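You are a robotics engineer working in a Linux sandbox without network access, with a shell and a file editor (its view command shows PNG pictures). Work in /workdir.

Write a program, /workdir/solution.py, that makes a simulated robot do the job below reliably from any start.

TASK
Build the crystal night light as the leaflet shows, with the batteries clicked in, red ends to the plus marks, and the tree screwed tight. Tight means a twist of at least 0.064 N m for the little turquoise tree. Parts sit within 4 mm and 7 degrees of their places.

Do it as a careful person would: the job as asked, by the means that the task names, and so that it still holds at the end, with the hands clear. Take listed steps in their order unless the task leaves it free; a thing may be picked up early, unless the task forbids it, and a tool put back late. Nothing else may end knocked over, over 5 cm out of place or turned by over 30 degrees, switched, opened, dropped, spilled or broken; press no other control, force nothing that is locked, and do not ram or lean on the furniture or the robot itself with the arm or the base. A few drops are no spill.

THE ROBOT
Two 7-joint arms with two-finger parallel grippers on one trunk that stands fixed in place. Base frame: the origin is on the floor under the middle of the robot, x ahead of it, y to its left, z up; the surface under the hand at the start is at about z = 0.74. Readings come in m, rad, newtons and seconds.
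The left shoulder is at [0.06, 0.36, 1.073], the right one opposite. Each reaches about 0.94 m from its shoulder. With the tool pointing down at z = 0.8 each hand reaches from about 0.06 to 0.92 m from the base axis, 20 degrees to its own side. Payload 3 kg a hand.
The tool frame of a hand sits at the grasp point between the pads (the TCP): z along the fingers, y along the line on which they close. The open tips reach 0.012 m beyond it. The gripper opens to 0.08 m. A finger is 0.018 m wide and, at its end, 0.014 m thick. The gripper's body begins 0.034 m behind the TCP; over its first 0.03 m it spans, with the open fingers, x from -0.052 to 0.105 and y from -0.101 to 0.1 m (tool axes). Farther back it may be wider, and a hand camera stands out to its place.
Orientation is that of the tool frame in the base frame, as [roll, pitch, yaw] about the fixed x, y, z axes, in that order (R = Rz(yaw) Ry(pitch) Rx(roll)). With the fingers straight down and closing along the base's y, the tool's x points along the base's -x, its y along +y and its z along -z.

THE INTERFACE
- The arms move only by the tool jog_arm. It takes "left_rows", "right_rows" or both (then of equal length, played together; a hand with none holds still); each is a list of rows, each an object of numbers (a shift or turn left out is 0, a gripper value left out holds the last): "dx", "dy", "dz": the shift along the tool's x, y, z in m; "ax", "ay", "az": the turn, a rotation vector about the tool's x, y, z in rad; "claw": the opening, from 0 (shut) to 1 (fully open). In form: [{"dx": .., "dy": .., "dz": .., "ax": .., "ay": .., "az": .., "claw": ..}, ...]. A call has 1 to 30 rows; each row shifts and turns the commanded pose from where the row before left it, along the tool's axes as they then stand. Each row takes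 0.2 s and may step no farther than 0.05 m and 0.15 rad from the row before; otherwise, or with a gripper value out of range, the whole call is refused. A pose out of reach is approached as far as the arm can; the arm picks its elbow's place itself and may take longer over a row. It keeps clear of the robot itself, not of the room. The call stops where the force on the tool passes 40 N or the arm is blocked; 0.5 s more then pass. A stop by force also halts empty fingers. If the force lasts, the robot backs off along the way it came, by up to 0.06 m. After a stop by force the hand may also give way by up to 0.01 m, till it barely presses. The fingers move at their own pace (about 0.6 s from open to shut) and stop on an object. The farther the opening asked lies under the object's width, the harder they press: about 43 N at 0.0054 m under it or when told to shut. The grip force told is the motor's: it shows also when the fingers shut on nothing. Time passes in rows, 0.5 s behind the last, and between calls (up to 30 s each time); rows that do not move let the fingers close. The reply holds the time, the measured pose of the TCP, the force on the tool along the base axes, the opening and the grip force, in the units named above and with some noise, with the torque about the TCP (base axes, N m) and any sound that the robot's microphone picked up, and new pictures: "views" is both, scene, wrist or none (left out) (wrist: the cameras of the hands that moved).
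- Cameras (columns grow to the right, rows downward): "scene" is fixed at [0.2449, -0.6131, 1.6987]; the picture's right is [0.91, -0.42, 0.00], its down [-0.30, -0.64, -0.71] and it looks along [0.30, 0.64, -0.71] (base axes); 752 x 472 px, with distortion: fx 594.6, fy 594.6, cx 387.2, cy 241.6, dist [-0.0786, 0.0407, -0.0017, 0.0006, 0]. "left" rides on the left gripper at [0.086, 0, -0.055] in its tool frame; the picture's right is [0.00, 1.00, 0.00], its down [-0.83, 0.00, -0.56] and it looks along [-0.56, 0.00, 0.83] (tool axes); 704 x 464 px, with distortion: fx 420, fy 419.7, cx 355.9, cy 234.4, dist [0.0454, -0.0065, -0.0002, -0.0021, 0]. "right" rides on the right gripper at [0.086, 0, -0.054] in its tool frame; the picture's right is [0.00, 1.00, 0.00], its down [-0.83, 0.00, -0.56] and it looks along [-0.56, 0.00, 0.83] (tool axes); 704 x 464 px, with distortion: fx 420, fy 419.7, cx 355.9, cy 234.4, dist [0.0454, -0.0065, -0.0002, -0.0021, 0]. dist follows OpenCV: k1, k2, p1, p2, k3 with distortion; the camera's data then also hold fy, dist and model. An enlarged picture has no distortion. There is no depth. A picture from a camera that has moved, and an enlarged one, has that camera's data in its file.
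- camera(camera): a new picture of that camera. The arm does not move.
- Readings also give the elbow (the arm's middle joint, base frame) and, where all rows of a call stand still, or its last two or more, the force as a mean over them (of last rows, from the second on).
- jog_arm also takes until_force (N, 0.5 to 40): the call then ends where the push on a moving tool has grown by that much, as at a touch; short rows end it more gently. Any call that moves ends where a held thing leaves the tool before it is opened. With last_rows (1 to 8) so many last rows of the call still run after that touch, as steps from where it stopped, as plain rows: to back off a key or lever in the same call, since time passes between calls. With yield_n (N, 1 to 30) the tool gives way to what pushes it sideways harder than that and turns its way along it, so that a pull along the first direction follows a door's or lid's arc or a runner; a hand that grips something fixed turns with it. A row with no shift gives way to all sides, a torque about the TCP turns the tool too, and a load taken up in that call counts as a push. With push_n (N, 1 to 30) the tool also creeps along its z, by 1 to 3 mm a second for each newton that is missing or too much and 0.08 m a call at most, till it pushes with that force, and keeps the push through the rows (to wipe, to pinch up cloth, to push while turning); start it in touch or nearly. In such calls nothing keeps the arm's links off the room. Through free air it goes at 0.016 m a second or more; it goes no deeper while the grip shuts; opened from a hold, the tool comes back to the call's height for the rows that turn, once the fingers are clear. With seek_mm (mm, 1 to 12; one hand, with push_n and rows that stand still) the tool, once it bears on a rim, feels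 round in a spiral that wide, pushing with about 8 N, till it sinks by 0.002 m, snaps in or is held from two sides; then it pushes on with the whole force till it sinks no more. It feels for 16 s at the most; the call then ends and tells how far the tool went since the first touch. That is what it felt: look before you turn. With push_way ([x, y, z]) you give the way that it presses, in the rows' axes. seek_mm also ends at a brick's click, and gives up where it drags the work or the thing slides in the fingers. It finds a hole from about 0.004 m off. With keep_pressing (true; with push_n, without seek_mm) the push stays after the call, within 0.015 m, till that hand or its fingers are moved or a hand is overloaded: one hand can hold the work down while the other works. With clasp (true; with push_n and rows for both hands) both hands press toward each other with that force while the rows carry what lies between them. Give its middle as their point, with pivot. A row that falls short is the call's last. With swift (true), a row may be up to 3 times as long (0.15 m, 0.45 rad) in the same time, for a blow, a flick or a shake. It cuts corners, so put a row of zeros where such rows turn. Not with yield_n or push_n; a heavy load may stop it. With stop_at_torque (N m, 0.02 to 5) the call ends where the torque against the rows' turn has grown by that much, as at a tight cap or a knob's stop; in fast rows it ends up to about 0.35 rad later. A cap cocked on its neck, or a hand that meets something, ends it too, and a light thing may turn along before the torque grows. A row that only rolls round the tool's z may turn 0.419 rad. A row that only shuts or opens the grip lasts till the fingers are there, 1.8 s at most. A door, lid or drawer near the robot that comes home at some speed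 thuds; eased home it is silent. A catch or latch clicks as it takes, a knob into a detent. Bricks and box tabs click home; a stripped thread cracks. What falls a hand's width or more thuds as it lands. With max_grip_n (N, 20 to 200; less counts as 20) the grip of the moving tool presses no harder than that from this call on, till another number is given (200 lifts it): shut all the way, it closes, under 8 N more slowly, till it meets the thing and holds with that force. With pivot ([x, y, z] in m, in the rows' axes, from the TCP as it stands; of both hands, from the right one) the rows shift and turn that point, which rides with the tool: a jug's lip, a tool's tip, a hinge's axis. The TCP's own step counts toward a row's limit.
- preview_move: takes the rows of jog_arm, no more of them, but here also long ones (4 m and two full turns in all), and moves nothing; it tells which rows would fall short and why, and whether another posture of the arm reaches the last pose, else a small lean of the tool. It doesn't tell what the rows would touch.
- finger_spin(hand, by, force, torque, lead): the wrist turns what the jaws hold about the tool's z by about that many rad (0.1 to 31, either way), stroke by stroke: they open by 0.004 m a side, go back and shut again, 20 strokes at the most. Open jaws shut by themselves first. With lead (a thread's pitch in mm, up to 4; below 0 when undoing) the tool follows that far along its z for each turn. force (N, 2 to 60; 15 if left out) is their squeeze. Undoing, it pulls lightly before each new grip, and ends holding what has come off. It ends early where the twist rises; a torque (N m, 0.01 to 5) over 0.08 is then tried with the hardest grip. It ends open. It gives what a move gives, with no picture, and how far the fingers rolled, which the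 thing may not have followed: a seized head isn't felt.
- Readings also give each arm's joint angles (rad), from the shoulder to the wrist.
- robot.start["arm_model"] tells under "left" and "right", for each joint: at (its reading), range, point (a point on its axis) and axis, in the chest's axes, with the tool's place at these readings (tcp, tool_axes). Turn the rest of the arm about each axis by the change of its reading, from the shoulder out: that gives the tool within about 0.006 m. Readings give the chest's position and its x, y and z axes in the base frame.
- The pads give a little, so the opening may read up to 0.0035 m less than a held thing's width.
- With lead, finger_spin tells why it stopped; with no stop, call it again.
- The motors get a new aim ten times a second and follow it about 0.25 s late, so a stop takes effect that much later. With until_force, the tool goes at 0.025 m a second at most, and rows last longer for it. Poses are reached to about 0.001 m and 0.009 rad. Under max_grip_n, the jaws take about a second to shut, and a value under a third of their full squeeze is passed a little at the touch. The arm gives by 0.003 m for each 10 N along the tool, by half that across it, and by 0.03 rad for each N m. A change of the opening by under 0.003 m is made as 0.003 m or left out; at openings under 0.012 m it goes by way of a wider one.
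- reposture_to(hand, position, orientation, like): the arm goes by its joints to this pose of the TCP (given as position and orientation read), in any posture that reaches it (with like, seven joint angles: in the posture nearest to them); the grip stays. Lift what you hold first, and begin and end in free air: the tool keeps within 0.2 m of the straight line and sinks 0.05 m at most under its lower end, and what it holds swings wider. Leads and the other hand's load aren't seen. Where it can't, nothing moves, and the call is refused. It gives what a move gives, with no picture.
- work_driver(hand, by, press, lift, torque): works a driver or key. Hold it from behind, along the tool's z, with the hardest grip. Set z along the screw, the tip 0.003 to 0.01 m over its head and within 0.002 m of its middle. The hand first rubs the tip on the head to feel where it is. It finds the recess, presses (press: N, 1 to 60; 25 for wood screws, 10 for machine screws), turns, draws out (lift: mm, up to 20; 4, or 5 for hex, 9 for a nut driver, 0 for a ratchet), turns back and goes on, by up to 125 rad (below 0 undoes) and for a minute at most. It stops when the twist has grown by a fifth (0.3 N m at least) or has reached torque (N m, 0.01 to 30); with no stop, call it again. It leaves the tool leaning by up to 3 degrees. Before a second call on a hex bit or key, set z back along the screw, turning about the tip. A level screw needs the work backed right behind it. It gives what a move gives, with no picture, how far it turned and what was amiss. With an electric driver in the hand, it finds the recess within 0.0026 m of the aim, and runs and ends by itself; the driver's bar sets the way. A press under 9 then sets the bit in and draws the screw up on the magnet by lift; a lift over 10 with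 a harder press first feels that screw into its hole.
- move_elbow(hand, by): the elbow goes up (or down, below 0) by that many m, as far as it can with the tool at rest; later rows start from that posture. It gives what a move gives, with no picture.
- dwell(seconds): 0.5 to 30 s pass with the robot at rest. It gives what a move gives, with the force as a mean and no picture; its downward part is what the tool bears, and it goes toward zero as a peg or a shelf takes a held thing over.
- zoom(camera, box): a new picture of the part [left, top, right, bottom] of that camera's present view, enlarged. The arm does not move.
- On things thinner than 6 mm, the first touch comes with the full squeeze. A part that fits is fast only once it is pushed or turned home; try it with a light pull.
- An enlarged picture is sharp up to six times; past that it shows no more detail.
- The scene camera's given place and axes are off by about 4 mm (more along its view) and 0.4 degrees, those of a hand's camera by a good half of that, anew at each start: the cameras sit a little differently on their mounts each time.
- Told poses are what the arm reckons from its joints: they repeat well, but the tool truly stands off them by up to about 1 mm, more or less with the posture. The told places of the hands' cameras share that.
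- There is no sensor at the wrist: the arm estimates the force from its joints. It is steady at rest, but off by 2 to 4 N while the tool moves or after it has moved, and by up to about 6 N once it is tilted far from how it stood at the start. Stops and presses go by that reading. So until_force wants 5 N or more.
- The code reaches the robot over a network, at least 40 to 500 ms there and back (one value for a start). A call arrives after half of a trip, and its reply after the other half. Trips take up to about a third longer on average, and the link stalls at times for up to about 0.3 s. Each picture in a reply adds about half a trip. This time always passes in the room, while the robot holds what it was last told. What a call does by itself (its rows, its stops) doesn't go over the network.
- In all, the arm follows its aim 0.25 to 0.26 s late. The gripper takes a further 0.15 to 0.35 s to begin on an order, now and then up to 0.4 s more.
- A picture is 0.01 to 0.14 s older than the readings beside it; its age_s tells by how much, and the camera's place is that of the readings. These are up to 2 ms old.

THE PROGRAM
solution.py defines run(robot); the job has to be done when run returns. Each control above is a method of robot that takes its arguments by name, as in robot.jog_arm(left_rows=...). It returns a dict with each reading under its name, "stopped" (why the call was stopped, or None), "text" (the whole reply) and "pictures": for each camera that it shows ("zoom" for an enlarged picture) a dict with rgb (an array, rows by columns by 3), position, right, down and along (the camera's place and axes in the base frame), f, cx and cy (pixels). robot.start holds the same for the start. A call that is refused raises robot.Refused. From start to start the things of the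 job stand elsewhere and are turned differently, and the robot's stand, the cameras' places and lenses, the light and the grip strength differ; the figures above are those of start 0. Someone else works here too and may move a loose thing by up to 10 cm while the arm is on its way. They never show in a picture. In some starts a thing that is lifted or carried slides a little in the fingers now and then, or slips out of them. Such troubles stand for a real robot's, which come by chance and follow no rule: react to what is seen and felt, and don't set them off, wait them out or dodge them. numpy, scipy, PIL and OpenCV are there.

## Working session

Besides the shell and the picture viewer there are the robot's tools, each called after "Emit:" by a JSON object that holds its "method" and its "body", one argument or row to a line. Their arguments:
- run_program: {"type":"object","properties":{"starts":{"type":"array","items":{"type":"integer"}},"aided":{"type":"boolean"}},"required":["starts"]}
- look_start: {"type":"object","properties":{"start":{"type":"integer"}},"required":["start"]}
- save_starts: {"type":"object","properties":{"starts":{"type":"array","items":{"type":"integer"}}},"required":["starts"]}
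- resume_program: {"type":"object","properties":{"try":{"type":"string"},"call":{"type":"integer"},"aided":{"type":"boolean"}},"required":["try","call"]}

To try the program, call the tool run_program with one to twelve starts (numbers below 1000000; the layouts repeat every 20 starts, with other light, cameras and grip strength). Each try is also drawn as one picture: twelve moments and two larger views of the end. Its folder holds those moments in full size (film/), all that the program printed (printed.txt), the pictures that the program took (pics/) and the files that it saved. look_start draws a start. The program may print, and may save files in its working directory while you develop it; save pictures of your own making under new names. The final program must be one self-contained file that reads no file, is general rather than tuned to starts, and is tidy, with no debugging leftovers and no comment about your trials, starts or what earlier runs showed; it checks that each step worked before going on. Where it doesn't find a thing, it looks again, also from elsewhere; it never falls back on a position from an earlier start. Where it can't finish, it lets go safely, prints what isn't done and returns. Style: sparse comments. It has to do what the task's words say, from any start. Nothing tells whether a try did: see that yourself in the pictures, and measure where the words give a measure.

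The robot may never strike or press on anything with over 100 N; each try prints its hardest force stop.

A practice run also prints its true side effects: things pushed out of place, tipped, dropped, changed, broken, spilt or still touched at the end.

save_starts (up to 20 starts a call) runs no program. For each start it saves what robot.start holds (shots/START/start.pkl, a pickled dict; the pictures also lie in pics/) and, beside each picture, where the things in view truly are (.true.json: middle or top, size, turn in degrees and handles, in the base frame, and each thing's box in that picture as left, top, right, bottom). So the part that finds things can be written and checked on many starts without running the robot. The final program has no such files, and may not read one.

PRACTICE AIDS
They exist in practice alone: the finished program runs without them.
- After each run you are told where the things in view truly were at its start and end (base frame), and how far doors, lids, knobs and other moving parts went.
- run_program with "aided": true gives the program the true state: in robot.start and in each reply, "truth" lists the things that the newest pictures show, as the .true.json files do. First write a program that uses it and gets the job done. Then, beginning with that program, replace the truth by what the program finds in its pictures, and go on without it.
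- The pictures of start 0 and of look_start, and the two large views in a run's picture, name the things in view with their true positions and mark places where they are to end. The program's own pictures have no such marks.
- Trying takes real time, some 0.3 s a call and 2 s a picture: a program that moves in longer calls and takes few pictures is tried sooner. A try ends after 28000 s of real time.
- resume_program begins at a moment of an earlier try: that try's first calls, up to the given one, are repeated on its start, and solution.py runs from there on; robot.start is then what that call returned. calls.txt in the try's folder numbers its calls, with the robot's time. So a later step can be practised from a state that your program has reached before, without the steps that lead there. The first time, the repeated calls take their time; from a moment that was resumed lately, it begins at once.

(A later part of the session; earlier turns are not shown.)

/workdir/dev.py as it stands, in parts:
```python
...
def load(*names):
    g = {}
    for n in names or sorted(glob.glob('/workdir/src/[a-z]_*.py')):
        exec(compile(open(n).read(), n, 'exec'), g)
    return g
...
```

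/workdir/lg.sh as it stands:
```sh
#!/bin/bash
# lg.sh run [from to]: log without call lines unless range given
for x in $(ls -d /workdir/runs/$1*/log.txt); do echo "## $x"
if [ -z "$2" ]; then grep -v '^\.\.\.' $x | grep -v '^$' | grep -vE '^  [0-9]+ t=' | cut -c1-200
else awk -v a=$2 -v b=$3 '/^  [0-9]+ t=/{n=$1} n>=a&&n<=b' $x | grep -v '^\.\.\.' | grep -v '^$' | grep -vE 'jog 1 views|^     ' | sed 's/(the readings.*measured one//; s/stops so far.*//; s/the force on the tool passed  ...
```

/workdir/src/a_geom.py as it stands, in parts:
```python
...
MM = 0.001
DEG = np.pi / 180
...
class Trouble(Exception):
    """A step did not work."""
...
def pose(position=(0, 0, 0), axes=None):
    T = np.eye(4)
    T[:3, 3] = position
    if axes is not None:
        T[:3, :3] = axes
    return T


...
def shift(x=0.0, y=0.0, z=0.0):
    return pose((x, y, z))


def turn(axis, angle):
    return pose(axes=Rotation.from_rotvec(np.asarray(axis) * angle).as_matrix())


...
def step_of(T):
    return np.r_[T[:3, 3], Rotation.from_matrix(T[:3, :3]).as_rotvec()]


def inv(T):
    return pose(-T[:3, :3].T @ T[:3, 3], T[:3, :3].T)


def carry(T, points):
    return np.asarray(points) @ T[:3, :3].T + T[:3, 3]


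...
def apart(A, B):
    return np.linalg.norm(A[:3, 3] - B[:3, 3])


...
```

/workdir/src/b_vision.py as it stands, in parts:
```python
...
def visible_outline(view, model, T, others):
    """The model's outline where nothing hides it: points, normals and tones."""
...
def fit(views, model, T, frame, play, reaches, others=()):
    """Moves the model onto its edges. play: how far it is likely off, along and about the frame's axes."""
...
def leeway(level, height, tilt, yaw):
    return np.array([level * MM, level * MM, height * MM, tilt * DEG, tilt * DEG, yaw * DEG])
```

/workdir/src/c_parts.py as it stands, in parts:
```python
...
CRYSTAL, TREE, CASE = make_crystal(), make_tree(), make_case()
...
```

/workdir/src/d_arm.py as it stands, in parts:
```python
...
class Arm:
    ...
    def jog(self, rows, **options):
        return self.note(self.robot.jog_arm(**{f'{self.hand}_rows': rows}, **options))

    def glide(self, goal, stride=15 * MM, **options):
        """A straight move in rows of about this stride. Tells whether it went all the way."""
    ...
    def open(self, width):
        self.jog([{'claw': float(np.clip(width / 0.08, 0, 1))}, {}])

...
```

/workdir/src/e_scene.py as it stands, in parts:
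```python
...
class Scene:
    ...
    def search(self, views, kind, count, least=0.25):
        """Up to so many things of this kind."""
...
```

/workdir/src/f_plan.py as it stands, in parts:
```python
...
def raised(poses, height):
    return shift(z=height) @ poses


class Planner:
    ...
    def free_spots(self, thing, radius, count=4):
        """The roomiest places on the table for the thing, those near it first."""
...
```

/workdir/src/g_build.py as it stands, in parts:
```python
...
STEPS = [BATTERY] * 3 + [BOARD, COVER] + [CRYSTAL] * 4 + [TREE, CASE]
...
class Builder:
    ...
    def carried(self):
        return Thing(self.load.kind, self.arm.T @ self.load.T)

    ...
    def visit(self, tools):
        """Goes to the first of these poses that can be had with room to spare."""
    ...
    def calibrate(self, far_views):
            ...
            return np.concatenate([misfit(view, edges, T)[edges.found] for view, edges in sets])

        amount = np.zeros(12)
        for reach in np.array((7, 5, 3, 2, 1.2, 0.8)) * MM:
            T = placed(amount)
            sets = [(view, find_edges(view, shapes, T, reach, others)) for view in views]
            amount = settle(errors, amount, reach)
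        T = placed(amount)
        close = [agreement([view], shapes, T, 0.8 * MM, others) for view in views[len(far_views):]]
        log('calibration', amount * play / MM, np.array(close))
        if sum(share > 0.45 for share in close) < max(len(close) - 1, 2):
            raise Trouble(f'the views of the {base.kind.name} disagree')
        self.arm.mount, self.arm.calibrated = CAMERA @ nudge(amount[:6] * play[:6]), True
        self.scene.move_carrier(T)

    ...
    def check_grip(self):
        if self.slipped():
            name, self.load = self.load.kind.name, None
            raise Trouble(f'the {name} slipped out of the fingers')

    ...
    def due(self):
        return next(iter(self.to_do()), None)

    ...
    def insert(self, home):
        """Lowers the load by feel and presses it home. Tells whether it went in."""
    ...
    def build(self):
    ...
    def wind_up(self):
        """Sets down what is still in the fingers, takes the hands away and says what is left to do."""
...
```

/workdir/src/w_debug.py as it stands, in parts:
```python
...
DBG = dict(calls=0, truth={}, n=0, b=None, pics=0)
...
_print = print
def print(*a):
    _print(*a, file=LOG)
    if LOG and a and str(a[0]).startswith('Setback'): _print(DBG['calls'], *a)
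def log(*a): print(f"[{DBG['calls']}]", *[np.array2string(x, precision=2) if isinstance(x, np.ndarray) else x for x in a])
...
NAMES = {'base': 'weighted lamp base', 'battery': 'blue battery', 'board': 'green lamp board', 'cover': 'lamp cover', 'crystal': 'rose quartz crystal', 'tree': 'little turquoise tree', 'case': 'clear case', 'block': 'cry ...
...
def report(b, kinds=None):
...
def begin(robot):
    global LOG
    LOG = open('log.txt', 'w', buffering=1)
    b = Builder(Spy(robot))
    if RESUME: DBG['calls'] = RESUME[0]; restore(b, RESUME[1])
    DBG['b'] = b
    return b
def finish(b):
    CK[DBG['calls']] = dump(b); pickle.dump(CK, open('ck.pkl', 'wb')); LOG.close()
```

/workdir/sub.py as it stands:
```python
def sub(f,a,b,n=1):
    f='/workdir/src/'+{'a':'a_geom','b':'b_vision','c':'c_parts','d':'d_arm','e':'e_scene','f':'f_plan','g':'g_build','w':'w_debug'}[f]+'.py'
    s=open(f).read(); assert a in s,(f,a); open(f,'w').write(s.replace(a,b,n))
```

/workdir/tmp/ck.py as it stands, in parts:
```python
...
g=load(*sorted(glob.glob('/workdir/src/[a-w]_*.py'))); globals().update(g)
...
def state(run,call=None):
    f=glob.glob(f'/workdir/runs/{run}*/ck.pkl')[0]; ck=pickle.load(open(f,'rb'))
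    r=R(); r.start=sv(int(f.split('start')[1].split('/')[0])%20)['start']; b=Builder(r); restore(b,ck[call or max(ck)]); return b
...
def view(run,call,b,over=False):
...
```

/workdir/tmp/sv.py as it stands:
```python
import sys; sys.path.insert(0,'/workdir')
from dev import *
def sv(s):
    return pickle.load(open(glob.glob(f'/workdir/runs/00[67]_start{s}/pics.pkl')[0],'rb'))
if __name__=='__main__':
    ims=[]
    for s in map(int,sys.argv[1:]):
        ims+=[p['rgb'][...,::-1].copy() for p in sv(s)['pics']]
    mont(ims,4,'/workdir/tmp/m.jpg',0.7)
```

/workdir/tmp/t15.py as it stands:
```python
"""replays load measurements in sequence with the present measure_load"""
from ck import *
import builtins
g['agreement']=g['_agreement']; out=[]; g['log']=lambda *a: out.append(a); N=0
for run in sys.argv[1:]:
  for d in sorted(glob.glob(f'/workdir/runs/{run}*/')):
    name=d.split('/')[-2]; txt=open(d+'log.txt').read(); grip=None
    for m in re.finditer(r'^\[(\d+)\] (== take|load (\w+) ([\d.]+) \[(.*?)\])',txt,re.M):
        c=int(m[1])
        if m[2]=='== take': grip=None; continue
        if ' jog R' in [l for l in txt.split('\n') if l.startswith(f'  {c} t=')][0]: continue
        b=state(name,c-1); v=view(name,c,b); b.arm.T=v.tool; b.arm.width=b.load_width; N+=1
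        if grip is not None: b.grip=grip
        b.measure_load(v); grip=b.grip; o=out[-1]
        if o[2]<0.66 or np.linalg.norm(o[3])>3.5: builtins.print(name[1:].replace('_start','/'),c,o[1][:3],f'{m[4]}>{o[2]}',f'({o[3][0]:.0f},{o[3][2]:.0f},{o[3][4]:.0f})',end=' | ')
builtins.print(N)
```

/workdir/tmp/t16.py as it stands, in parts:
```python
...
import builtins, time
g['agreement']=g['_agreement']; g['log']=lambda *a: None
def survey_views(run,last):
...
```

View /workdir/tmp/m.png

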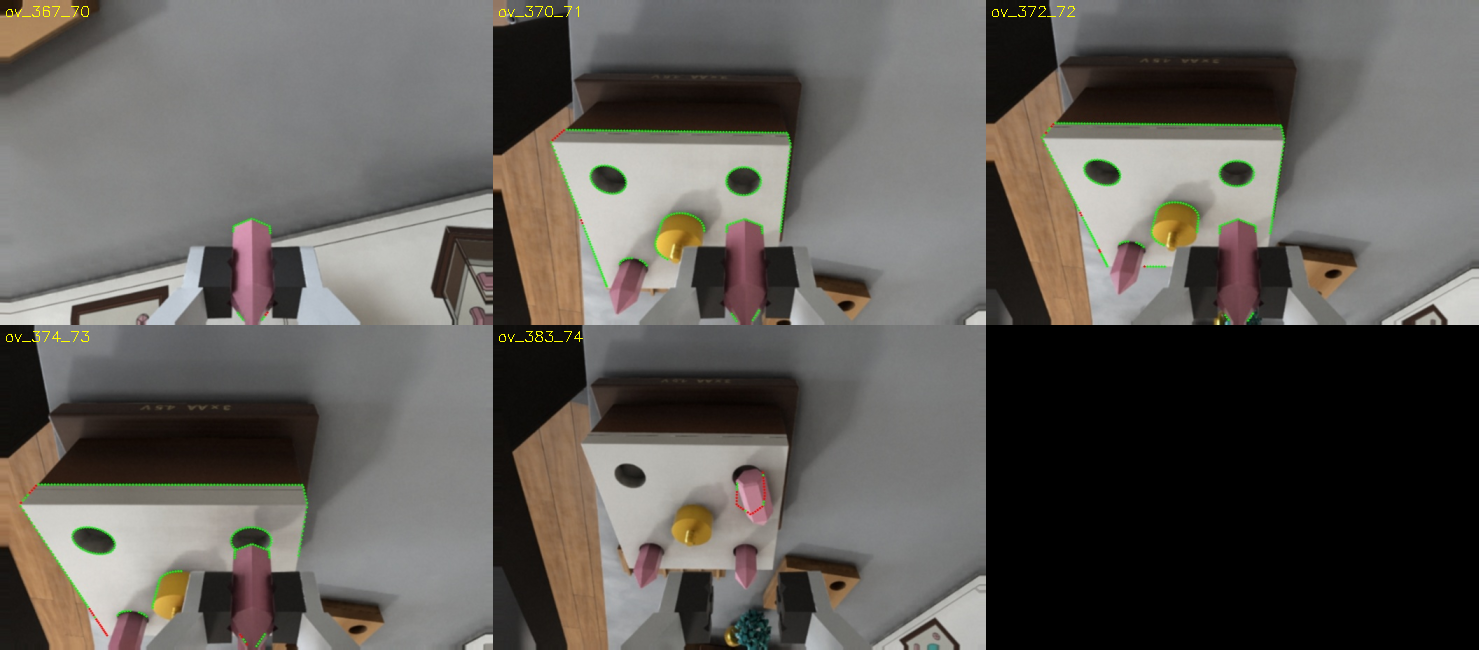

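```bash
cd /workdir && ls runs/037_start5/pics | grep -c true; cat > tmp/t18.py <<'EOF'
"""all hypotheses of load measurements whose first fit is not clearly right"""
from ck import *
import builtins
g['agreement']=g['_agreement']; N=0; A=g['_agreement']
play = np.array([3 * MM, 0.5 * MM, 1.5 * MM, 0.5 * DEG, 4 * DEG, 1.5 * DEG])
rows=[]
for run in sys.argv[1:]:
  for d in sorted(glob.glob(f'/workdir/runs/{run}*/')):
    name=d.split('/')[-2]; txt=open(d+'log.txt').read(); grip=None
    if not os.path.exists(d+'ck.pkl'): continue
    for m in re.finditer(r'^\[(\d+)\] (== take|load (\w+) ([\d.]+) \[(.*?)\])',txt,re.M):
        c=int(m[1])
        if m[2]=='== take': grip=None; continue
        if ' jog R' in [l for l in txt.split('\n') if l.startswith(f'  {c} t=')][0]: continue
        try: b=state(name,c-1); v=view(name,c,b)
        except Exception as e: continue
        tool=v.tool; load=b.load; N+=1
        if grip is None: grip=load.T; prev=None
        wanted = len(visible_outline(v, load.kind.shapes, tool @ grip, ())[0])
        opts=[]
        for sag, swing in product((0, 6 * MM, 12 * MM), np.array((0, -12, 12, -26, 26)) * DEG):
            start = raised(tool @ turn(Y, swing) @ grip, -sag)
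            held = inv(tool) @ fit([v], load.kind.shapes, start, tool, play, (6, 3, 1.5, 0.8, 0.6))
            share = A([v], load.kind.shapes, tool @ held, MM, wanted=wanted)
            st=step_of(held @ inv(grip)) / leeway(1, 1, 1, 1)
            opts.append((share-0.012*np.linalg.norm(st),share,st,held))
            if opts[-1][0]>0.73: break
        best=max(opts,key=lambda o:o[0])
        still=A([v], load.kind.shapes, tool @ prev, MM, wanted=wanted) if prev is not None else -1
        if np.linalg.norm(best[2])>4:
            f=lambda o:f'{o[1]:.2f}({o[2][0]:.0f},{o[2][2]:.0f},{o[2][4]:.0f})'
            down=-tool[2,:3]
            builtins.print(name[1:].replace('_start','/'),c,load.kind.name[:3],f'still {still:.2f} first',f(opts[0]),'best',f(best),f'down({down[0]:.1f},{down[2]:.1f})',flush=True)
            grip=best[3]
        prev=best[3]
builtins.print(N)
EOF
cd tmp && (timeout 560 python t18.py 029 031 > o1.txt 2>&1 & timeout 560 python t18.py 034 036 037 > o2.txt 2>&1; wait); cat o1.txt o2.txt
```

```text
0
29/40 217 cov still -1.00 first 0.96(0,5,-1) best 0.96(0,5,-1) down(-0.0,1.0)
29/42 49 bat still 0.00 first 0.00(-0,0,-0) best 0.11(2,7,3) down(-0.3,1.0)
29/42 51 bat still 0.11 first 0.38(3,1,-2) best 0.42(1,4,-1) down(-0.4,0.9)
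29/42 76 bat still -1.00 first 0.21(4,2,5) best 0.27(-2,6,2) down(-0.3,0.9)
29/42 81 bat still 0.09 first 0.28(-4,0,2) best 0.28(-4,0,2) down(-0.5,0.9)
29/45 364 cry still 0.59 first 0.56(0,1,0) best 0.86(-2,2,8) down(-0.9,0.4)
31/46 44 bat still 0.10 first 0.19(-5,-0,0) best 0.19(-5,-0,0) down(-0.4,0.9)
31/46 391 cry still 0.84 first 0.75(0,0,2) best 0.85(1,-2,5) down(-1.0,0.1)
31/47 340 tre still 0.79 first 0.79(1,1,4) best 0.79(1,1,4) down(0.0,1.0)
31/49 227 cry still 0.87 first 0.73(1,-1,-0) best 0.82(-4,4,1) down(-0.0,1.0)
31/50 139 boa still 0.06 first 0.69(1,2,-6) best 0.91(-1,6,-0) down(0.0,1.0)
31/51 106 bat still 0.92 first 0.92(1,-1,5) best 0.92(1,-1,5) down(-0.3,0.9)
505
34/54 494 cas still 0.44 first 0.57(1,1,-0) best 0.95(0,5,0) down(-0.0,1.0)
34/55 251 cry still 0.73 first 0.85(1,1,-4) best 0.85(1,1,-4) down(0.0,1.0)
34/56 442 cas still 0.20 first 0.32(1,-0,0) best 0.91(0,6,-0) down(0.0,1.0)
34/59 395 cas still 0.64 first 0.70(-0,1,-0) best 0.91(-0,4,0) down(0.0,1.0)
34/66 44 bat still 0.04 first 0.11(2,1,-2) best 0.30(1,11,-7) down(-0.3,1.0)
34/66 46 bat still 0.10 first 0.19(1,1,4) best 0.19(1,1,4) down(-0.4,0.9)
34/66 71 bat still -1.00 first 0.11(-4,-1,2) best 0.11(-4,-1,2) down(-0.3,0.9)
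34/66 77 bat still 0.05 first 0.17(4,1,-2) best 0.17(4,1,-2) down(-0.5,0.9)
36/1 192 boa still 0.03 first 0.73(1,3,-4) best 0.92(1,5,-1) down(-0.0,1.0)
36/1 423 cry still 0.58 first 0.54(0,0,-2) best 0.69(-6,7,-8) down(-0.9,0.4)
36/1 448 tre still -1.00 first 0.74(1,-0,-2) best 0.78(2,-0,-4) down(-0.6,0.8)
37/3 277 cry still 0.74 first 0.74(1,-0,-1) best 0.86(3,-0,-8) down(-0.0,1.0)
37/3 395 cry still 0.44 first 0.44(0,1,-0) best 0.86(-1,1,11) down(-0.9,0.4)
37/5 370 cry still 0.76 first 0.72(-0,0,0) best 0.85(-5,3,7) down(-0.0,1.0)
37/5 444 cry still 0.53 first 0.50(-1,1,-2) best 0.69(-3,3,2) down(-0.8,0.5)
37/5 750 cry still 0.54 first 0.46(-1,0,-0) best 0.61(-5,3,-1) down(-0.9,0.5)
506
```

```bash
cd /workdir && W=150 ./lg.sh 037_start5 608 762 | grep -vE 'upright|rep L0.*way=[0-9.]+ +$' | cut -c1-170 | head -150
```

```text
## /workdir/runs/037_start5/log.txt
  608 t=1183.6 jog L7 until=9 p=[696.7 440.6 899.1] F=[2.  1.7 0.8] w=38.9 g=0    
  609 t=1185.4 jog L3 max_g=70 p=[696.8 440.6 899. ] F=[2.  0.6 0.3] w=23.8 g=26    
  610 t=1186.9 jog L4  p=[697.1 440.6 913.6] F=[ 0.4  1.7 -3.4] w=23.8 g=25    
  611 t=1187.9 jog L2  p=[697.  440.2 938.7] F=[ 0.7 -0.1 -4.3] w=23.8 g=26    
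  612 t=1188.7 jog L1 views=wrist p=[697.1 440.4 938.6] F=[ 0.7 -0.1 -4.1] w=23.8 g=25    
[612] load case 0.94 [ 0.07 -0.03  0.01  0.16  0.05  0.07] 
[615] == DROP case over cover [441.6   61.24 981.29]
  616 t=1196.2 jog L2  p=[ 441.2   61.2 1058.7] F=[-0.9  2.2 -0.4] w=79.9 g=0    
  617 t=1197.4 jog L3 views=scene p=[ 441.2   61.2 1058.6] F=[-0.9  2.2 -0.4] w=79.9 g=0    
[617] == TRUTH [ 554. -113.  825.] L143
Setback: dropped the case
  620 t=1202.1 jog L1 views=wrist p=[ 507.4 -115.3 1069.3] F=[-0.7  2.7  1.5] w=79.9 g=0    
  622 t=1204.7 jog L1 views=wrist p=[ 617.2  -55.1 1074.9] F=[ 0.5  0.2 -0.2] w=79.9 g=0    
  624 t=1207.3 jog L1 views=wrist p=[ 686.8  265.3 1074.8] F=[-0.7  1.6 -0.6] w=79.9 g=0    
  626 t=1210.4 jog L1 views=wrist p=[ 507.4  225.  1069.1] F=[0.1 0.6 0.8] w=79.9 g=0    
[626] fallen case
[626] fallen crystal
  628 t=1222.6 jog L1 views=wrist p=[ 510.8  195.6 1151. ] F=[-0.5  2.   0.5] w=79.9 g=0    
[628] glance False
Setback: no crystal is seen
  630 t=1225.3 jog L1 views=wrist p=[ 429.9  334.9 1186.6] F=[0.7 0.9 0.6] w=79.9 g=0    
  632 t=1228.0 jog L1 views=wrist p=[ 607.9  375.2 1193.3] F=[-0.2  1.   0.6] w=79.9 g=0    
  634 t=1232.1 jog L1 views=wrist p=[ 570.1   55.7 1186. ] F=[-1.   2.1  2.4] w=79.9 g=0    
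  636 t=1234.8 jog L1 views=wrist p=[ 429.8   -5.3 1186.8] F=[-0.1  1.9  0.8] w=79.9 g=0    
[636] fallen case
[636] fallen crystal 0.42 [334. 141. 822.] L2
  638 t=1252.3 jog L1 views=wrist p=[ 510.5  194.9 1150.5] F=[ 0.3 -0.1  0.3] w=79.9 g=0    
[638] glance False
[638] == take crystal 8.1 [334.48 140.6  822.41] lean 32 0.013900000000000001 0.0189
  644 t=1266.0 jog L2  p=[314.6 148.9 889.3] F=[ 0.9  0.3 -0.3] w=19.1 g=0    
  645 t=1266.8 jog L1 views=wrist p=[314.6 148.9 889.4] F=[ 0.9  0.3 -0.3] w=19.1 g=0    
[645] inspect crystal True [0.26] [ 0.15  0.81  0.82  4.49 -1.65  0.78]
Setback: the crystal is not where it was
  651 t=1277.2 jog L1 views=wrist p=[ 459.6  295.  1136.2] F=[0.9 0.8 0.3] w=19.1 g=0    
  653 t=1280.0 jog L1 views=wrist p=[ 638.   335.1 1142.7] F=[-0.2  0.4 -0.2] w=19.1 g=0    
  655 t=1284.0 jog L1 views=wrist p=[ 600.    14.8 1136.8] F=[-0.2  0.7  1. ] w=19.1 g=0    
  657 t=1286.7 jog L1 views=wrist p=[ 460.   -44.7 1136.6] F=[-1.3  1.1  0.6] w=19.1 g=0    
[657] fallen case
  659 t=1299.3 jog L1 views=wrist p=[ 511.1  195.3 1150.9] F=[-0.9  0.5  1.1] w=19.1 g=0    
[659] glance False
[659] == take crystal 15.1 [334.24 131.11 813.31] lean 40 0.016 0.032
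  665 t=1310.7 jog L2  p=[334.4  94.6 879.2] F=[0.  1.3 1.1] w=32.0 g=0    
  666 t=1311.6 jog L1 views=wrist p=[334.4  94.5 879.2] F=[0.  1.3 1.1] w=32.0 g=0    
[666] inspect crystal True [0.] [ 0. -0. -0.  0.  0.  0.]
Setback: the crystal is not where it was
  672 t=1322.3 jog L1 views=wrist p=[ 508.1 -115.1 1069.3] F=[-1.6  1.3  1.2] w=32.0 g=0    
  674 t=1324.8 jog L1 views=wrist p=[ 616.9  -54.7 1074.2] F=[0.7 0.8 0.9] w=32.0 g=0    
  676 t=1327.6 jog L1 views=wrist p=[ 687.   265.1 1074. ] F=[0.  0.7 1.1] w=32.0 g=0    
  678 t=1330.7 jog L1 views=wrist p=[ 507.5  224.9 1069.5] F=[ 0.3 -0.5  1.9] w=32.0 g=0    
[678] fallen case
[678] fallen crystal
  680 t=1340.3 jog L1 views=wrist p=[ 510.9  195.2 1151. ] F=[-2.1  0.1  1.6] w=32.0 g=0    
[680] glance False
Setback: no crystal is seen
  682 t=1343.0 jog L1 views=wrist p=[ 430.   334.9 1186.2] F=[-0.2  0.7  0.2] w=32.0 g=0    
  684 t=1345.7 jog L1 views=wrist p=[ 608.1  374.8 1193.2] F=[-0.9  1.1 -0.2] w=32.0 g=0    
  686 t=1349.9 jog L1 views=wrist p=[ 569.4   55.2 1186.4] F=[0.5 1.2 2.3] w=32.0 g=0    
  688 t=1352.5 jog L1 views=wrist p=[ 429.9   -5.2 1186.8] F=[-0.6  1.5  0.8] w=32.0 g=0    
[688] fallen case
[688] fallen crystal 0.49 [334. 132. 814.] L89
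  690 t=1367.6 jog L1 views=wrist p=[ 510.9  194.8 1150.7] F=[-0.2  1.2  1.1] w=32.0 g=0    
[690] glance False
[690] == take crystal 10.1 [334.43 131.62 814.23] lean 55 0.016 0.032
  693 t=1372.6 jog L2  p=[335.2  83.6 876.2] F=[0.1 0.9 2.6] w=32.0 g=0    
  694 t=1373.4 jog L1 views=wrist p=[335.2  83.5 876.2] F=[0.1 0.9 2.6] w=32.0 g=0    
[694] inspect crystal True [0.89] [-0.13 -0.53  1.68  0.46  0.43 -3.72]
  695 t=1375.4 jog L6  p=[332.6  98.2 847.8] F=[0.7 1.  1.7] w=32.0 g=0    
  696 t=1376.2 jog L1 views=wrist p=[332.7  98.  847.9] F=[0.8 1.  1.7] w=32.0 g=0    
[696] inspect crystal True [0.94] [ 0.03  0.09 -0.37  0.44  0.51  0.05]
  697 t=1377.8 jog L4 until=9 p=[333.6 103.1 838.2] F=[0.  1.4 3.3] w=32.0 g=0    
  698 t=1379.8 jog L7 until=9 p=[333.7 112.1 823.7] F=[1.3 1.7 3.2] w=32.0 g=0    
  699 t=1381.5 jog L3 max_g=40 p=[333.7 112.2 823.7] F=[1.1 1.8 2.9] w=15.1 g=26    
  700 t=1382.9 jog L4  p=[333.4 112.  838.4] F=[0.3 1.4 0.5] w=15.1 g=26    
  701 t=1383.9 jog L2  p=[333.3 112.4 862.8] F=[0.6 1.5 2.2] w=15.1 g=26    
  702 t=1384.8 jog L1 views=wrist p=[333.3 112.2 863.1] F=[0.5 1.3 1.9] w=15.1 g=27    
[702] load crystal 0.32 [ 0.71  0.02  0.63  0.03 -0.06 -0.18] 15
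Setback: the crystal is not in the fingers as it was taken
  703 t=1386.2 jog L3  p=[333.4 111.6 875.9] F=[-0.9  2.3  0.6] w=15.1 g=26    
  709 t=1397.0 jog L1 views=wrist p=[468.5 224.9 823. ] F=[-0.8  1.6  2. ] w=15.1 g=26    
[709] load crystal 0.05 [ 0.01 -0.02 -0.03  0.01 -0.02 -0.03] 15
  710 t=1398.7 jog L4 until=12 p=[467.5 224.8 807.9] F=[0.5 1.5 1.5] w=15.1 g=26    
  711 t=1404.9 jog L28 until=6 p=[468.3 225.3 773.4] F=[-0.3  0.5  3. ] w=15.1 g=26    
  712 t=1406.3 jog L2  p=[468.2 225.2 773.5] F=[-0.1  0.5  2.6] w=27.0 g=0    
  713 t=1408.2 jog L6  p=[473.3 228.6 792.7] F=[-0.7  0.6  0.7] w=27.0 g=0    
  714 t=1409.4 jog L3  p=[483.4 233.8 830.6] F=[-0.2  0.8  0.7] w=27.0 g=0    
  715 t=1410.2 jog L1 views=wrist p=[483.5 233.5 830.8] F=[0.2 1.5 0.8] w=27.0 g=0    
[715] inspect crystal False [0.] [ 0.  0.  0.  0.  0. -0.]
Setback: the crystal is not where it was
  719 t=1417.7 jog L1 views=wrist p=[ 508.   224.9 1069.6] F=[0.1 0.4 0.4] w=27.0 g=0    
  721 t=1420.7 jog L1 views=wrist p=[ 687.2  265.2 1074.2] F=[-0.7  0.8  1.5] w=27.0 g=0    
  723 t=1423.3 jog L1 views=wrist p=[ 617.   -55.  1074.5] F=[0.2 1.  1.2] w=27.0 g=0    
  725 t=1425.9 jog L1 views=wrist p=[ 507.8 -114.7 1069.2] F=[-0.8  1.7  0.7] w=27.0 g=0    
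[725] fallen case
  727 t=1433.4 jog L1 views=wrist p=[ 510.4  194.8 1151.4] F=[-0.7  0.8  0.1] w=27.0 g=0    
[727] glance False
[727] == take crystal 9.3 [450.69 232.52 746.93] lean 32 0.016 0.032
  732 t=1443.1 jog L2  p=[471.2 243.1 813.6] F=[-0.3 -0.9  0.9] w=32.0 g=0    
  733 t=1444.0 jog L1 views=wrist p=[471.2 243.1 813.6] F=[-0.3 -0.9  0.9] w=32.0 g=0    
[733] inspect crystal False [0.8] [ 0.19  0.33  0.   -0.   -0.    0.99]
  734 t=1445.9 jog L6  p=[463.4 239.5 782.4] F=[0.2 0.6 2. ] w=32.0 g=0    
  735 t=1446.8 jog L1 views=wrist p=[463.4 239.6 782.6] F=[0.2 0.6 1.9] w=32.0 g=0    
[735] inspect crystal False [0.82] [ 0.08  0.09  0.   -0.    0.    0.09]
  736 t=1448.3 jog L4 until=9 p=[460.2 237.9 771.3] F=[0.8 1.  1.9] w=32.0 g=0    
  737 t=1450.3 jog L7 until=9 p=[456.8 236.4 756.8] F=[ 0.6 -0.1  2.3] w=32.0 g=0    
  738 t=1451.8 jog L3 max_g=40 p=[456.7 236.4 756.8] F=[ 0.6 -0.6  2.3] w=14.8 g=26    
  739 t=1453.2 jog L4  p=[456.7 236.2 771.7] F=[1.5 1.8 0.5] w=14.8 g=26    
  740 t=1454.2 jog L2  p=[455.8 236.2 795.9] F=[ 0.9  0.5 -0.3] w=14.8 g=26    
  741 t=1455.1 jog L1 views=wrist p=[456.1 236.2 795.9] F=[ 0.8  0.5 -0.1] w=14.8 g=26    
[741] load crystal 0.67 [ 0.14  0.01  0.45 -0.11 -0.14 -0.57] 15
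  748 t=1466.5 jog L1 views=wrist p=[330.7  99.8 866.6] F=[-0.4  1.9  2. ] w=13.3 g=26    
[748] load crystal 0.46 [-1.47  0.1   0.67  0.02 -0.3  -0.11] 15
[748] carrier 0.82 [-0.37 -0.15  0.    0.    0.   -0.05]
  749 t=1468.1 jog L4  p=[330.2 100.8 841.9] F=[-1.   1.9  2.8] w=13.3 g=26    
  750 t=1469.0 jog L1 views=wrist p=[330.1 100.8 842. ] F=[-1.   1.5  2.6] w=13.3 g=26    
[750] load crystal 0.61 [-4.79  0.03  3.11 -0.01 -0.79 -0.05] 15
[750] carrier 0.8 [ 0.4   0.02  0.    0.    0.   -0.06]
  751 t=1470.3 jog L2 until=7 p=[330.1  99.8 843.1] F=[-1.   1.7  0.9] w=13.3 g=26    
  752 t=1471.5 jog L3 until=7 p=[330.6 101.  840.5] F=[1.1 1.7 1.6] w=13.3 g=26    
  753 t=1474.4 jog L10 until=7 p=[330.7  99.3 830.3] F=[1.9 1.5 3. ] w=13.3 g=27   row 10: touch 
[753] height [ 0.27 -0.94  0.15]
  754 t=1477.4 jog L12 push_=12 p=[330.7  99.1 830.2] F=[ 0.7  3.6 13.7] w=13.3 g=26    
[754] height [ 0.27 -1.14  0.05]
  755 t=1479.3 jog L2  p=[330.6  99.2 830.2] F=[1.5 0.5 2.3] w=23.0 g=0    
  756 t=1480.9 jog L5  p=[327.5  90.6 845.5] F=[1.4 1.1 2.4] w=23.0 g=0    
  757 t=1482.1 jog L3  p=[321.2  71.  882.2] F=[-0.7  1.8  2.4] w=23.0 g=0    
  758 t=1483.0 jog L1 views=wrist p=[321.3  71.2 882. ] F=[-0.8  1.8  2.5] w=23.0 g=0    
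[758] seated crystal 0.77 [1.18 2.74 0.   0.   0.   8.07]
  760 t=1486.3 jog L1 views=wrist p=[ 511.   195.3 1150.7] F=[-0.1 -0.7  2.4] w=23.0 g=0    
[760] glance False
Setback: the hands cannot get at the crystal
  762 t=1503.0 jog L1 views=wrist p=[ 511.   195.3 1150.7] F=[-0.2 -0.8  2.3] w=23.0 g=0    
Not done; still to be fitted: crystal, case.
[762] END due crystal
```

```bash
cd /workdir && grep -h "touch" runs/0{29,31,34,35,36,37}_*/log.txt | grep -v push_ | python -c "
import sys,re
n=0
for l in sys.stdin:
    m=re.search(r'jog [LR](\d+) until=(\d+).*F=\[(.*?)\].*row (\d+)',l)
    if not m: continue
    n+=1; rows,row=int(m[1]),int(m[4]); F=[float(x) for x in m[3].split()]
    if rows-row>=4 and F[2]<2.5: print(l.strip()[:130])
print(n)
"; grep -h -B1 "left the tool" runs/0{29,31,34,35,36,37}_*/log.txt | grep -v Setback | grep -E "left the tool" | cut -c1-110 | head -30
```

```text
311 t=603.6 jog L10 until=7 p=[425.4 285.  832.7] F=[-0.2  1.5  0.9] w=13.2 g=26   row 4: touch
370 t=632.1 jog L9 until=7 p=[323.2 174.  833.9] F=[-1.8 -0.2  1.2] w=14.6 g=43   row 5: touch
378 t=647.4 jog L9 until=7 p=[322.8 174.3 834. ] F=[-1.5 -1.   0.4] w=14.3 g=44   row 4: touch
343 t=583.5 jog L10 until=7 p=[545.3 196.  887.5] F=[ 1.  -3.8 -0.8] w=50.0 g=25   row 5: touch
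111 t=185.3 jog L13 until=7 p=[440.9 168.9 786.5] F=[-2.7  0.6 -2.2] w=13.0 g=36   row 9: touch
53 t=94.5 jog L13 until=7 p=[361.2 141.6 783.3] F=[-1.1 -0.3 -1.9] w=12.9 g=43   row 9: touch
380 t=615.0 jog L11 until=7 p=[363.1 141.  885.1] F=[-1.9  1.2  0.1] w=50.0 g=26   row 7: touch
388 t=632.7 jog L11 until=7 p=[364.3 138.9 890.9] F=[-0.1  1.5 -2.3] w=50.0 g=26   row 4: touch
429 t=783.9 jog L28 until=6 p=[342.8 -78.5 824. ] F=[-1.6  1.  -0.4] w=51.0 g=27   row 6: touch
346 t=628.8 jog L9 until=7 p=[335.7 101.  831.5] F=[-0.3  0.8 -0.3] w=13.3 g=26   row 4: touch
244
  258 t=445.7 jog L2  p=[534.  204.4 804.4] F=[ 0.2 -0.3  1.8] w=0.0 g=33   row 2: the held thing left the too
  332 t=645.5 rep L0  p=[510.4   0.4 869.6] F=[-0.1  2.8 -0.1] w=36.9 g=0 dq=0.41 q=0.69,0.39,-0.01,2.11,-0.02
  42 t=81.7 jog L2  p=[295.  107.7 771.8] F=[ 1.8 -3.2  1.3] w=0.0 g=21   row 1: the held thing left the tool;
  198 t=363.5 jog L2  p=[427.  431.3 843. ] F=[ 1.5 -1.2 -1.9] w=0.0 g=28   row 2: the held thing left the too
  435 t=865.4 rep L0  p=[ 581.3  517.5 1008.5] F=[ 1.1 -0.5  0.2] w=0.0 g=28  q=-0.26,0.06,-0.03,2.17,-0.00,0.
  51 t=95.3 jog L1 views=wrist p=[524.9 150.3 793.7] F=[ 0.1 -2.  -0.6] w=0.0 g=31   row 1: the held thing lef
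  222 t=378.8 jog L2  p=[426.5 -88.8 805. ] F=[ 1.1 -1.1 -1.5] w=0.0 g=22   row 2: the held thing left the too
  410 t=682.9 jog L2  p=[328.3 -77.9 838.2] F=[ 1.2 -0.6 -0.8] w=36.0 g=0   row 2: the held thing left the too
  506 t=851.1 rep L0  p=[372.7  -5.4 887.4] F=[ 1.9  3.1 -1.8] w=5.6 g=0 dq=0.47 q=0.93,0.12,-0.05,2.46,0.01,0
  411 t=752.2 rep L0  p=[548.  157.1 947.2] F=[ 0.1 -0.3  1.5] w=0.0 g=19 dq=0.22 q=0.24,0.10,0.12,2.30,0.23,0
```

```bash
cd /workdir && cat sub.py && cat > tmp/ed50.py <<'EOF'
import sys; sys.path.insert(0,'/workdir')
from sub import sub
sub('g', """            slide = np.linalg.norm(step_of(held @ inv(self.grip)) / leeway(1, 1, 1, 1))
            options.append((share - 0.012 * slide, share, slide, held))
""", """            step = step_of(held @ inv(self.grip)) / leeway(1, 1, 1, 1)
            slide, sideways = np.linalg.norm(step), np.linalg.norm(tool[:2, :3] @ step[:3])
            options.append((share - 0.012 * slide - 0.025 * max(sideways - 1.5, 0), share, slide, held))
""")
sub('g', """            if options[-1][0] > 0.73:
                break
""", """            if options[-1][0] > enough:
                break
""")
sub('g', """        options = []
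        for sag, swing""", """        options, enough = [], np.clip(load.merit - 0.11, 0.66, 0.75)
        for sag, swing""")
sub('g', """            load.T, self.grip = held, held if slide > 4 else self.grip
""", """            load.T, load.merit, self.grip = held, share, held if slide > 4 else self.grip
""")
sub('g', """        arm.glide(raised(home, -3 * MM), 1.2 * MM, until_force=6)
        self.check_grip()
""", """        arm.lower(raised(home, -3 * MM))
        self.check_grip()
""")
sub('g', """            self.arm.glide(raised(self.arm.T, -gap - 3 * MM), 3 * MM, until_force=6)
""", """            self.arm.lower(raised(self.arm.T, -gap - 3 * MM))
""")
sub('d', """    def push(self, force, **options):
""", """    def lower(self, goal):
        \"\"\"Goes on till it touches. An early touch may be the noise of the force reading, so it feels again.\"\"\"
        for _ in range(3):
            if self.glide(goal, 1.2 * MM, until_force=6) or apart(self.T, goal) < 7 * MM:
                return

    def push(self, force, **options):
""")
sub('f', """        cramped = np.maximum(0.33 - np.linalg.norm((spots - self.chain.points[0])[:, :2], axis=1), 0)
        score = np.minimum(room, 0.035) - 0.03 * np.linalg.norm(spots - thing.middle, axis=1) - 0.3 * cramped
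""", """        cramped = np.maximum(0.33 - np.linalg.norm((spots - self.chain.points[0])[:, :2], axis=1), 0)
        brink = np.maximum(scene.front + 0.13 - spots[:, 0], 0)
        score = np.minimum(room, 0.035) - 0.03 * np.linalg.norm(spots - thing.middle, axis=1) - 0.3 * cramped - 0.15 * brink
""")
EOF
python tmp/ed50.py
cd tmp && sed -i 's/if grip is not None: b.grip=grip/if grip is not None: b.grip=grip; b.load.merit=mer/; s/grip=b.grip; o=out/grip=b.grip; mer=b.load.merit; o=out/; s/if o\[2\]<0.66 or np.linalg.norm(o\[3\])>3.5/if o[2]>0.45 and np.linalg.norm(o[3])>3.5/' t15.py && (timeout 560 python t15.py 029 031 > o1.txt 2>&1 & timeout 560 python t15.py 034 036 037 > o2.txt 2>&1; wait); cat o1.txt o2.txt
```

```text
def sub(f,a,b,n=1):
    f='/workdir/src/'+{'a':'a_geom','b':'b_vision','c':'c_parts','d':'d_arm','e':'e_scene','f':'f_plan','g':'g_build','w':'w_debug'}[f]+'.py'
    s=open(f).read(); assert a in s,(f,a); open(f,'w').write(s.replace(a,b,n))
29/40 217 cov 0.98>0.96 (0,5,-1) | 29/40 246 cry 0.85>0.85 (0,1,-3) | 29/45 364 cry 0.86>0.86 (-2,2,8) | 31/46 146 bat 0.82>0.76 (-3,2,-0) | 31/46 400 cry 0.83>0.81 (2,-2,4) | 31/47 190 cov 0.98>0.98 (-0,3,-0) | 31/47 192 cov 0.98>0.98 (-0,3,-0) | 31/47 340 tre 0.79>0.79 (1,1,4) | 31/48 322 tre 0.74>0.74 (1,-0,-4) | 31/50 139 boa 0.91>0.91 (-1,6,-0) | 31/50 167 cov 0.95>0.95 (0,4,-0) | 31/50 169 cov 0.98>0.96 (0,4,-0) | 31/51 106 bat 0.92>0.92 (1,-1,5) | 31/51 407 cas 0.91>0.91 (0,1,-0) | 31/51 410 cas 0.86>0.86 (0,1,-0) | 31/52 324 tre 0.8>0.8 (2,-1,-3) | 505
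34/54 304 tre 0.77>0.8 (-1,3,2) | 34/54 494 cas 0.95>0.95 (0,5,0) | 34/55 251 cry 0.85>0.85 (1,1,-4) | 34/55 255 cry 0.82>0.82 (-0,-1,3) | 34/56 442 cas 0.91>0.91 (0,6,-0) | 34/58 223 bat 0.9>0.9 (-1,0,3) | 34/58 436 tre 0.82>0.82 (1,-0,-3) | 34/58 440 tre 0.87>0.87 (2,-0,-3) | 34/59 395 cas 0.91>0.91 (-0,4,0) | 36/1 192 boa 0.92>0.92 (1,5,-1) | 36/1 448 tre 0.78>0.78 (2,-0,-4) | 36/3 139 bat 0.92>0.92 (1,0,-4) | 37/3 395 cry 0.86>0.86 (-1,1,11) | 37/5 167 bat 0.46>0.49 (-1,-1,-5) | 37/5 444 cry 0.69>0.69 (-3,3,2) | 37/5 750 cry 0.61>0.61 (-5,3,-1) | 506
```

```bash
cd /workdir && grep -h "== take case" runs/034_start5[4-9]/log.txt; cat mk.py; cat > tmp/x_tip.py <<'EOF'

def run(robot):
    b = begin(robot)
    take = b.take
    todo = [1]
    def take_and_tip(plan):
        take(plan)
        if b.load.kind is not CASE or not todo: return
        todo.pop()
        rng = np.random.default_rng(SEED)
        spots = b.main.free_spots(b.carried(), 0.09)
        tools = []
        for s in spots:
            for yaw in rng.uniform(0, 6.28, 12):
                G = pose(s) @ turn(Z, yaw) @ turn(Y, 50 * DEG) @ shift(z=-0.07)
                G = raised(G, b.scene.table + 0.025 - carry(G, CASE.skin)[:, 2].min())
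                tools.append(G @ inv(b.load.T))
        assert b.visit(tools)
        b.arm.open(0.08); b.load = None
        b.arm.jog([{}] * 3, views='scene')
        log('== TRUTH', *[f"{np.round(np.array(x['centre']) / MM)} L{x['tilt']}" for x in DBG['truth'] if x['name'] == NAMES['case']])
        raise Trouble('tipped the case')
    b.take = take_and_tip
    try:
        b.build()
        b.wind_up()
        log('END due', b.due() and b.due().name); report(b, [k.name for k in STEPS] + ['base'])
    except Exception:
        print(traceback.format_exc()); _print(traceback.format_exc()[-500:])
    finish(b)
SEED = 1
EOF
W=120 ./lg.sh 034_start55 405 440 | head -40; grep -n "" runs/034_start55/calls.txt | tail -3
```

```text
[468] == take case 1.0 [748.12 401.4  822.  ] lean 0 0.0232 0.0392
[422] == take case 0.8 [683.73 419.73 822.  ] lean 0 0.0232 0.0392
[426] == take case 1.5 [686.5  402.28 822.  ] lean 0 0.0232 0.0392
[422] == take case 1.2 [579.21 517.28 822.  ] lean 0 0.0232 0.0392
[447] == take case 1.7 [610.01 550.75 822.  ] lean 0 0.0232 0.0392
[507] == take case 2.1 [571.98 464.08 822.  ] lean 0 0.0232 0.0392
[379] == take case 1.7 [841.56 407.29 822.  ] lean 0 0.0232 0.0392
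"""mk.py tail.py [run call]: builds solution.py (dev), optionally with the state before the call after `call` of that run."""
import sys, glob, pickle
s = ''.join(open(f).read() for f in sorted(glob.glob('/workdir/src/[a-w]_*.py')))
if len(sys.argv) > 2:
    d = glob.glob(f'/workdir/runs/{sys.argv[2]}*/ck.pkl'); assert len(d) == 1, d
    s = s.replace('RESUME = None', 'RESUME = ' + repr((int(sys.argv[3]), pickle.load(open(d[0], 'rb'))[int(sys.argv[3])])))
s += open(sys.argv[1]).read()
compile(s, 'solution.py', 'exec'); open('/workdir/solution.py', 'w').write(s)
## /workdir/runs/034_start55/log.txt
  405 t=758.3 fin L0 by=1.6 force=20.0 torqu=0.09 lead=1.0 p=[538.6 168.9 877.1] F=[ 2.5 -1.6  0.2] w=64.6 g=0    finger
  406 t=762.4 jog L17  p=[538.7 169.2 876.6] F=[ 0.2 -3.5  0.5] w=64.6 g=0    
  407 t=770.5 fin L0 by=1.6 force=20.0 torqu=0.09 lead=1.0 p=[538.4 168.6 876.7] F=[ 0.6 -1.5 -0.9] w=64.3 g=0    finger
  408 t=774.4 jog L16  p=[538.7 169.3 876.6] F=[ 1.8 -2.3 -0.2] w=64.3 g=0    
  409 t=782.3 fin L0 by=1.6 force=20.0 torqu=0.09 lead=1.0 p=[538.4 168.5 876.2] F=[ 0.4 -2.3  0.5] w=64.3 g=0    finger
  410 t=786.4 jog L17  p=[538.2 168.9 876.2] F=[ 1.5 -1.7 -0.4] w=64.3 g=0    
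  411 t=794.2 fin L0 by=1.6 force=20.0 torqu=0.09 lead=1.0 p=[538.4 168.7 876. ] F=[ 0.1 -1.5 -1.2] w=64.6 g=0    finger
  412 t=798.0 jog L16  p=[538.3 168.9 876.1] F=[ 2.4 -3.6  1. ] w=64.6 g=0    
  413 t=812.6 fin L0 by=1.6 force=20.0 torqu=0.09 lead=1.0 p=[538.3 168.3 875.9] F=[ 2.6 -2.4  1.7] w=65.0 g=0   the twi
[413] rolled 18.399000000000004 the twist at the wrist rose to the torque asked for
  414 t=814.0 jog L2  p=[538.3 168.3 875.9] F=[ 2.6 -2.4  1.6] w=77.1 g=0    
  415 t=815.9 jog L6  p=[538.1 168.7 895.7] F=[ 1.6 -1.8 -2.1] w=77.1 g=0    
  416 t=817.1 jog L3  p=[538.4 167.8 935.9] F=[ 2.3 -3.6 -0.5] w=77.1 g=0    
  417 t=818.0 jog L1 views=wrist p=[538.2 167.9 936.1] F=[ 1.7 -2.3 -0.3] w=77.1 g=0    
[417] seated tree 0.76 [  0.44  -0.54   0.     0.     0.   -38.51]
  418 t=819.8 rep L0  p=[ 544.7  182.5 1030.6] F=[-0.7 -0.8 -0.5] w=77.1 g=0  q=0.15,0.08,0.18,2.04,0.05,1.26,-0.02 way=
  419 t=821.3 rep L0  p=[ 511.9  196.5 1150.6] F=[-1.3 -3.1 -1.3] w=77.1 g=0  q=0.14,0.06,0.15,1.75,0.13,1.80,0.29 way=0
  420 t=822.2 jog L1 views=wrist p=[ 511.9  196.1 1150.8] F=[-0.9 -3.5 -1.8] w=77.1 g=0    
[420] glance False
  421 t=824.0 rep L0  p=[567.  167.7 962.4] F=[ 1.6 -1.7 -1.2] w=77.1 g=0  q=0.28,0.40,0.03,1.76,0.14,1.48,0.26 way=0.34
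  422 t=824.8 jog L1 views=wrist p=[566.6 168.2 962.6] F=[ 1.1 -3.  -0.8] w=77.1 g=0    
[422] carrier 0.92 [-1.01  0.16  0.    0.    0.    0.69]
[422] upright [0.79 0.36 0.38 0.05 0.25 0.2  0.05] [-0.02 -0.02  0.03  1.04  0.7  -1.91]
[422] upright [0.74 0.15 0.72 0.1  0.1  0.14 0.24] [-0.03 -0.25  0.01  0.66  0.33  0.34]
[422] upright [0.79 0.79 0.75 0.35 0.14 0.5  0.55] [ 0.01 -0.05  0.05  1.38  1.18  1.64]
[422] upright [0.74 0.33 0.72 0.   0.18 0.17 0.19] [-0.1  -0.09 -0.02  0.36  0.48  1.56]
[422] == take case 0.8 [683.73 419.73 822.  ] lean 0 0.0232 0.0392
  423 t=828.0 rep L0  p=[639.5 286.  953. ] F=[ 1.6 -3.1 -0.2] w=77.1 g=0  q=0.10,0.37,0.00,1.83,0.08,1.18,-0.35 way=0.6
  424 t=829.6 rep L0  p=[683.2 419.6 959.2] F=[ 0.7 -1.7 -1.3] w=77.1 g=0  q=-0.08,0.35,-0.02,1.89,0.02,0.90,-0.95 way=0
  425 t=831.1 jog L2  p=[683.6 419.8 959.7] F=[-0.8 -2.  -0.6] w=39.0 g=0    
  426 t=831.9 jog L1 views=wrist p=[683.6 419.8 959.7] F=[-1.  -1.9 -0.6] w=39.0 g=0    
[426] inspect case False [0.83] [-0.18 -0.69  0.    0.    0.   -0.03]
  427 t=833.9 jog L6  p=[683.8 418.4 925.7] F=[-0.7 -1.4  0.3] w=39.0 g=0    
  428 t=834.8 jog L1 views=wrist p=[683.9 418.5 926.1] F=[-0.8 -1.7  0.3] w=39.0 g=0    
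[428] inspect case False [0.77] [0.1  0.09 0.   0.   0.   0.02]
  429 t=836.5 jog L4 until=9 p=[683.8 419.4 914.6] F=[ 1.  -3.4  0.9] w=39.0 g=0    
  430 t=838.5 jog L7 until=9 p=[683.9 419.8 899.9] F=[ 0.2 -4.4  0.4] w=39.0 g=0    
  431 t=840.2 jog L3 max_g=70 p=[683.9 419.8 899.8] F=[ 1.2 -4.4  0.8] w=23.7 g=29    
  432 t=841.6 jog L4  p=[683.2 420.1 914.5] F=[-0.1 -1.6 -4.4] w=23.7 g=29    
449:449 876.5 s reposture_to
450:450 878.0 s reposture_to
451:451 878.9 s jog_arm
```

```bash
cd /workdir && python mk.py tmp/x_tip.py 034_start55 417 && ls -d runs/034_start55
```

```text
runs/034_start55
```

Emit:
{"method": "resume_program", "body": {
  "try": "034_start55",
  "call": 417,
  "aided": true
}}

```text
start 55: the program ran to its end; ended at 1031 s after 124 calls; force stops 0; side effects: none; picture: runs/038_start55/film.png
truly, at the start (base frame, m): weighted lamp base middle [0.538, 0.169, 0.764], turned -97.0 degrees; green lamp board middle [0.34, 0.225, 0.746], turned 94.0 degrees; lamp cover middle [0.409, 0.361, 0.775], turned -63.0 degrees; rose quartz crystal middle [0.411, 0.142, 0.759], turned 140.0 degrees; rose quartz crystal middle [0.409, 0.2, 0.759], turned -9.0 degrees; rose quartz crystal middle [0.374, 0.149, 0.759], turned 76.0 degrees; rose quartz crystal middle [0.453, -0.106, 0.759], turned 25.0 degrees; clear case middle [0.683, 0.419, 0.822], turned 12.0 degrees; blue battery middle [0.295, 0.108, 0.747], turned -118.0 degrees; blue battery middle [0.556, -0.087, 0.747], turned 27.0 degrees; blue battery middle [0.291, 0.013, 0.747], turned 121.0 degrees; little turquoise tree middle [0.34, -0.07, 0.761], turned 48.0 degrees; green sign middle [0.581, -0.265, 0.779], turned -90.0 degrees; stand shelf middle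 [0.512, -0.265, 0.758], turned -90.0 degrees; shelf rest middle [0.461, -0.265, 0.754], turned -90.0 degrees; stand shelf middle [0.434, -0.265, 0.758], turned -90.0 degrees
truly, at the end (base frame, m): weighted lamp base middle [0.538, 0.169, 0.764], turned -96.0 degrees; lamp cover middle [0.538, 0.168, 0.793], turned -96.0 degrees; rose quartz crystal middle [0.502, 0.139, 0.818], turned 174.0 degrees; rose quartz crystal middle [0.509, 0.204, 0.818], turned -66.0 degrees; rose quartz crystal middle [0.575, 0.197, 0.818], turned 114.0 degrees; rose quartz crystal middle [0.568, 0.132, 0.818], turned 54.0 degrees; clear case middle [0.538, 0.168, 0.84], turned 174.0 degrees; little turquoise tree middle [0.538, 0.168, 0.855], turned 78.0 degrees; stepped side middle [0.483, -0.651, 0.85], turned -90.0 degrees; stepped side middle [0.483, -0.699, 0.85], turned -90.0 degrees; walnut stand base middle [0.483, -0.5, 0.749], turned -90.0 degrees; slotted block middle [0.484, -0.675, 0.75], turned -90.0 degrees; purple amethyst tree middle [0.451, -0.765, 0.772], turned -90.0 degrees; stand shelf middle [0.434, -0.265, 0.758], turned -90.0 degrees; orange carnelian tree middle [0.371, -0.765, 0.772], turned -90.0 degrees; leaflet middle [0.795, 0.102, 0.873], turned -86.0 degrees
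439 Setback: the arm was stopped: stopped (left hand): the arm was blocked (forearm on something outside); the commanded pose is now the measured one
472 Setback: no crystal is seen
```

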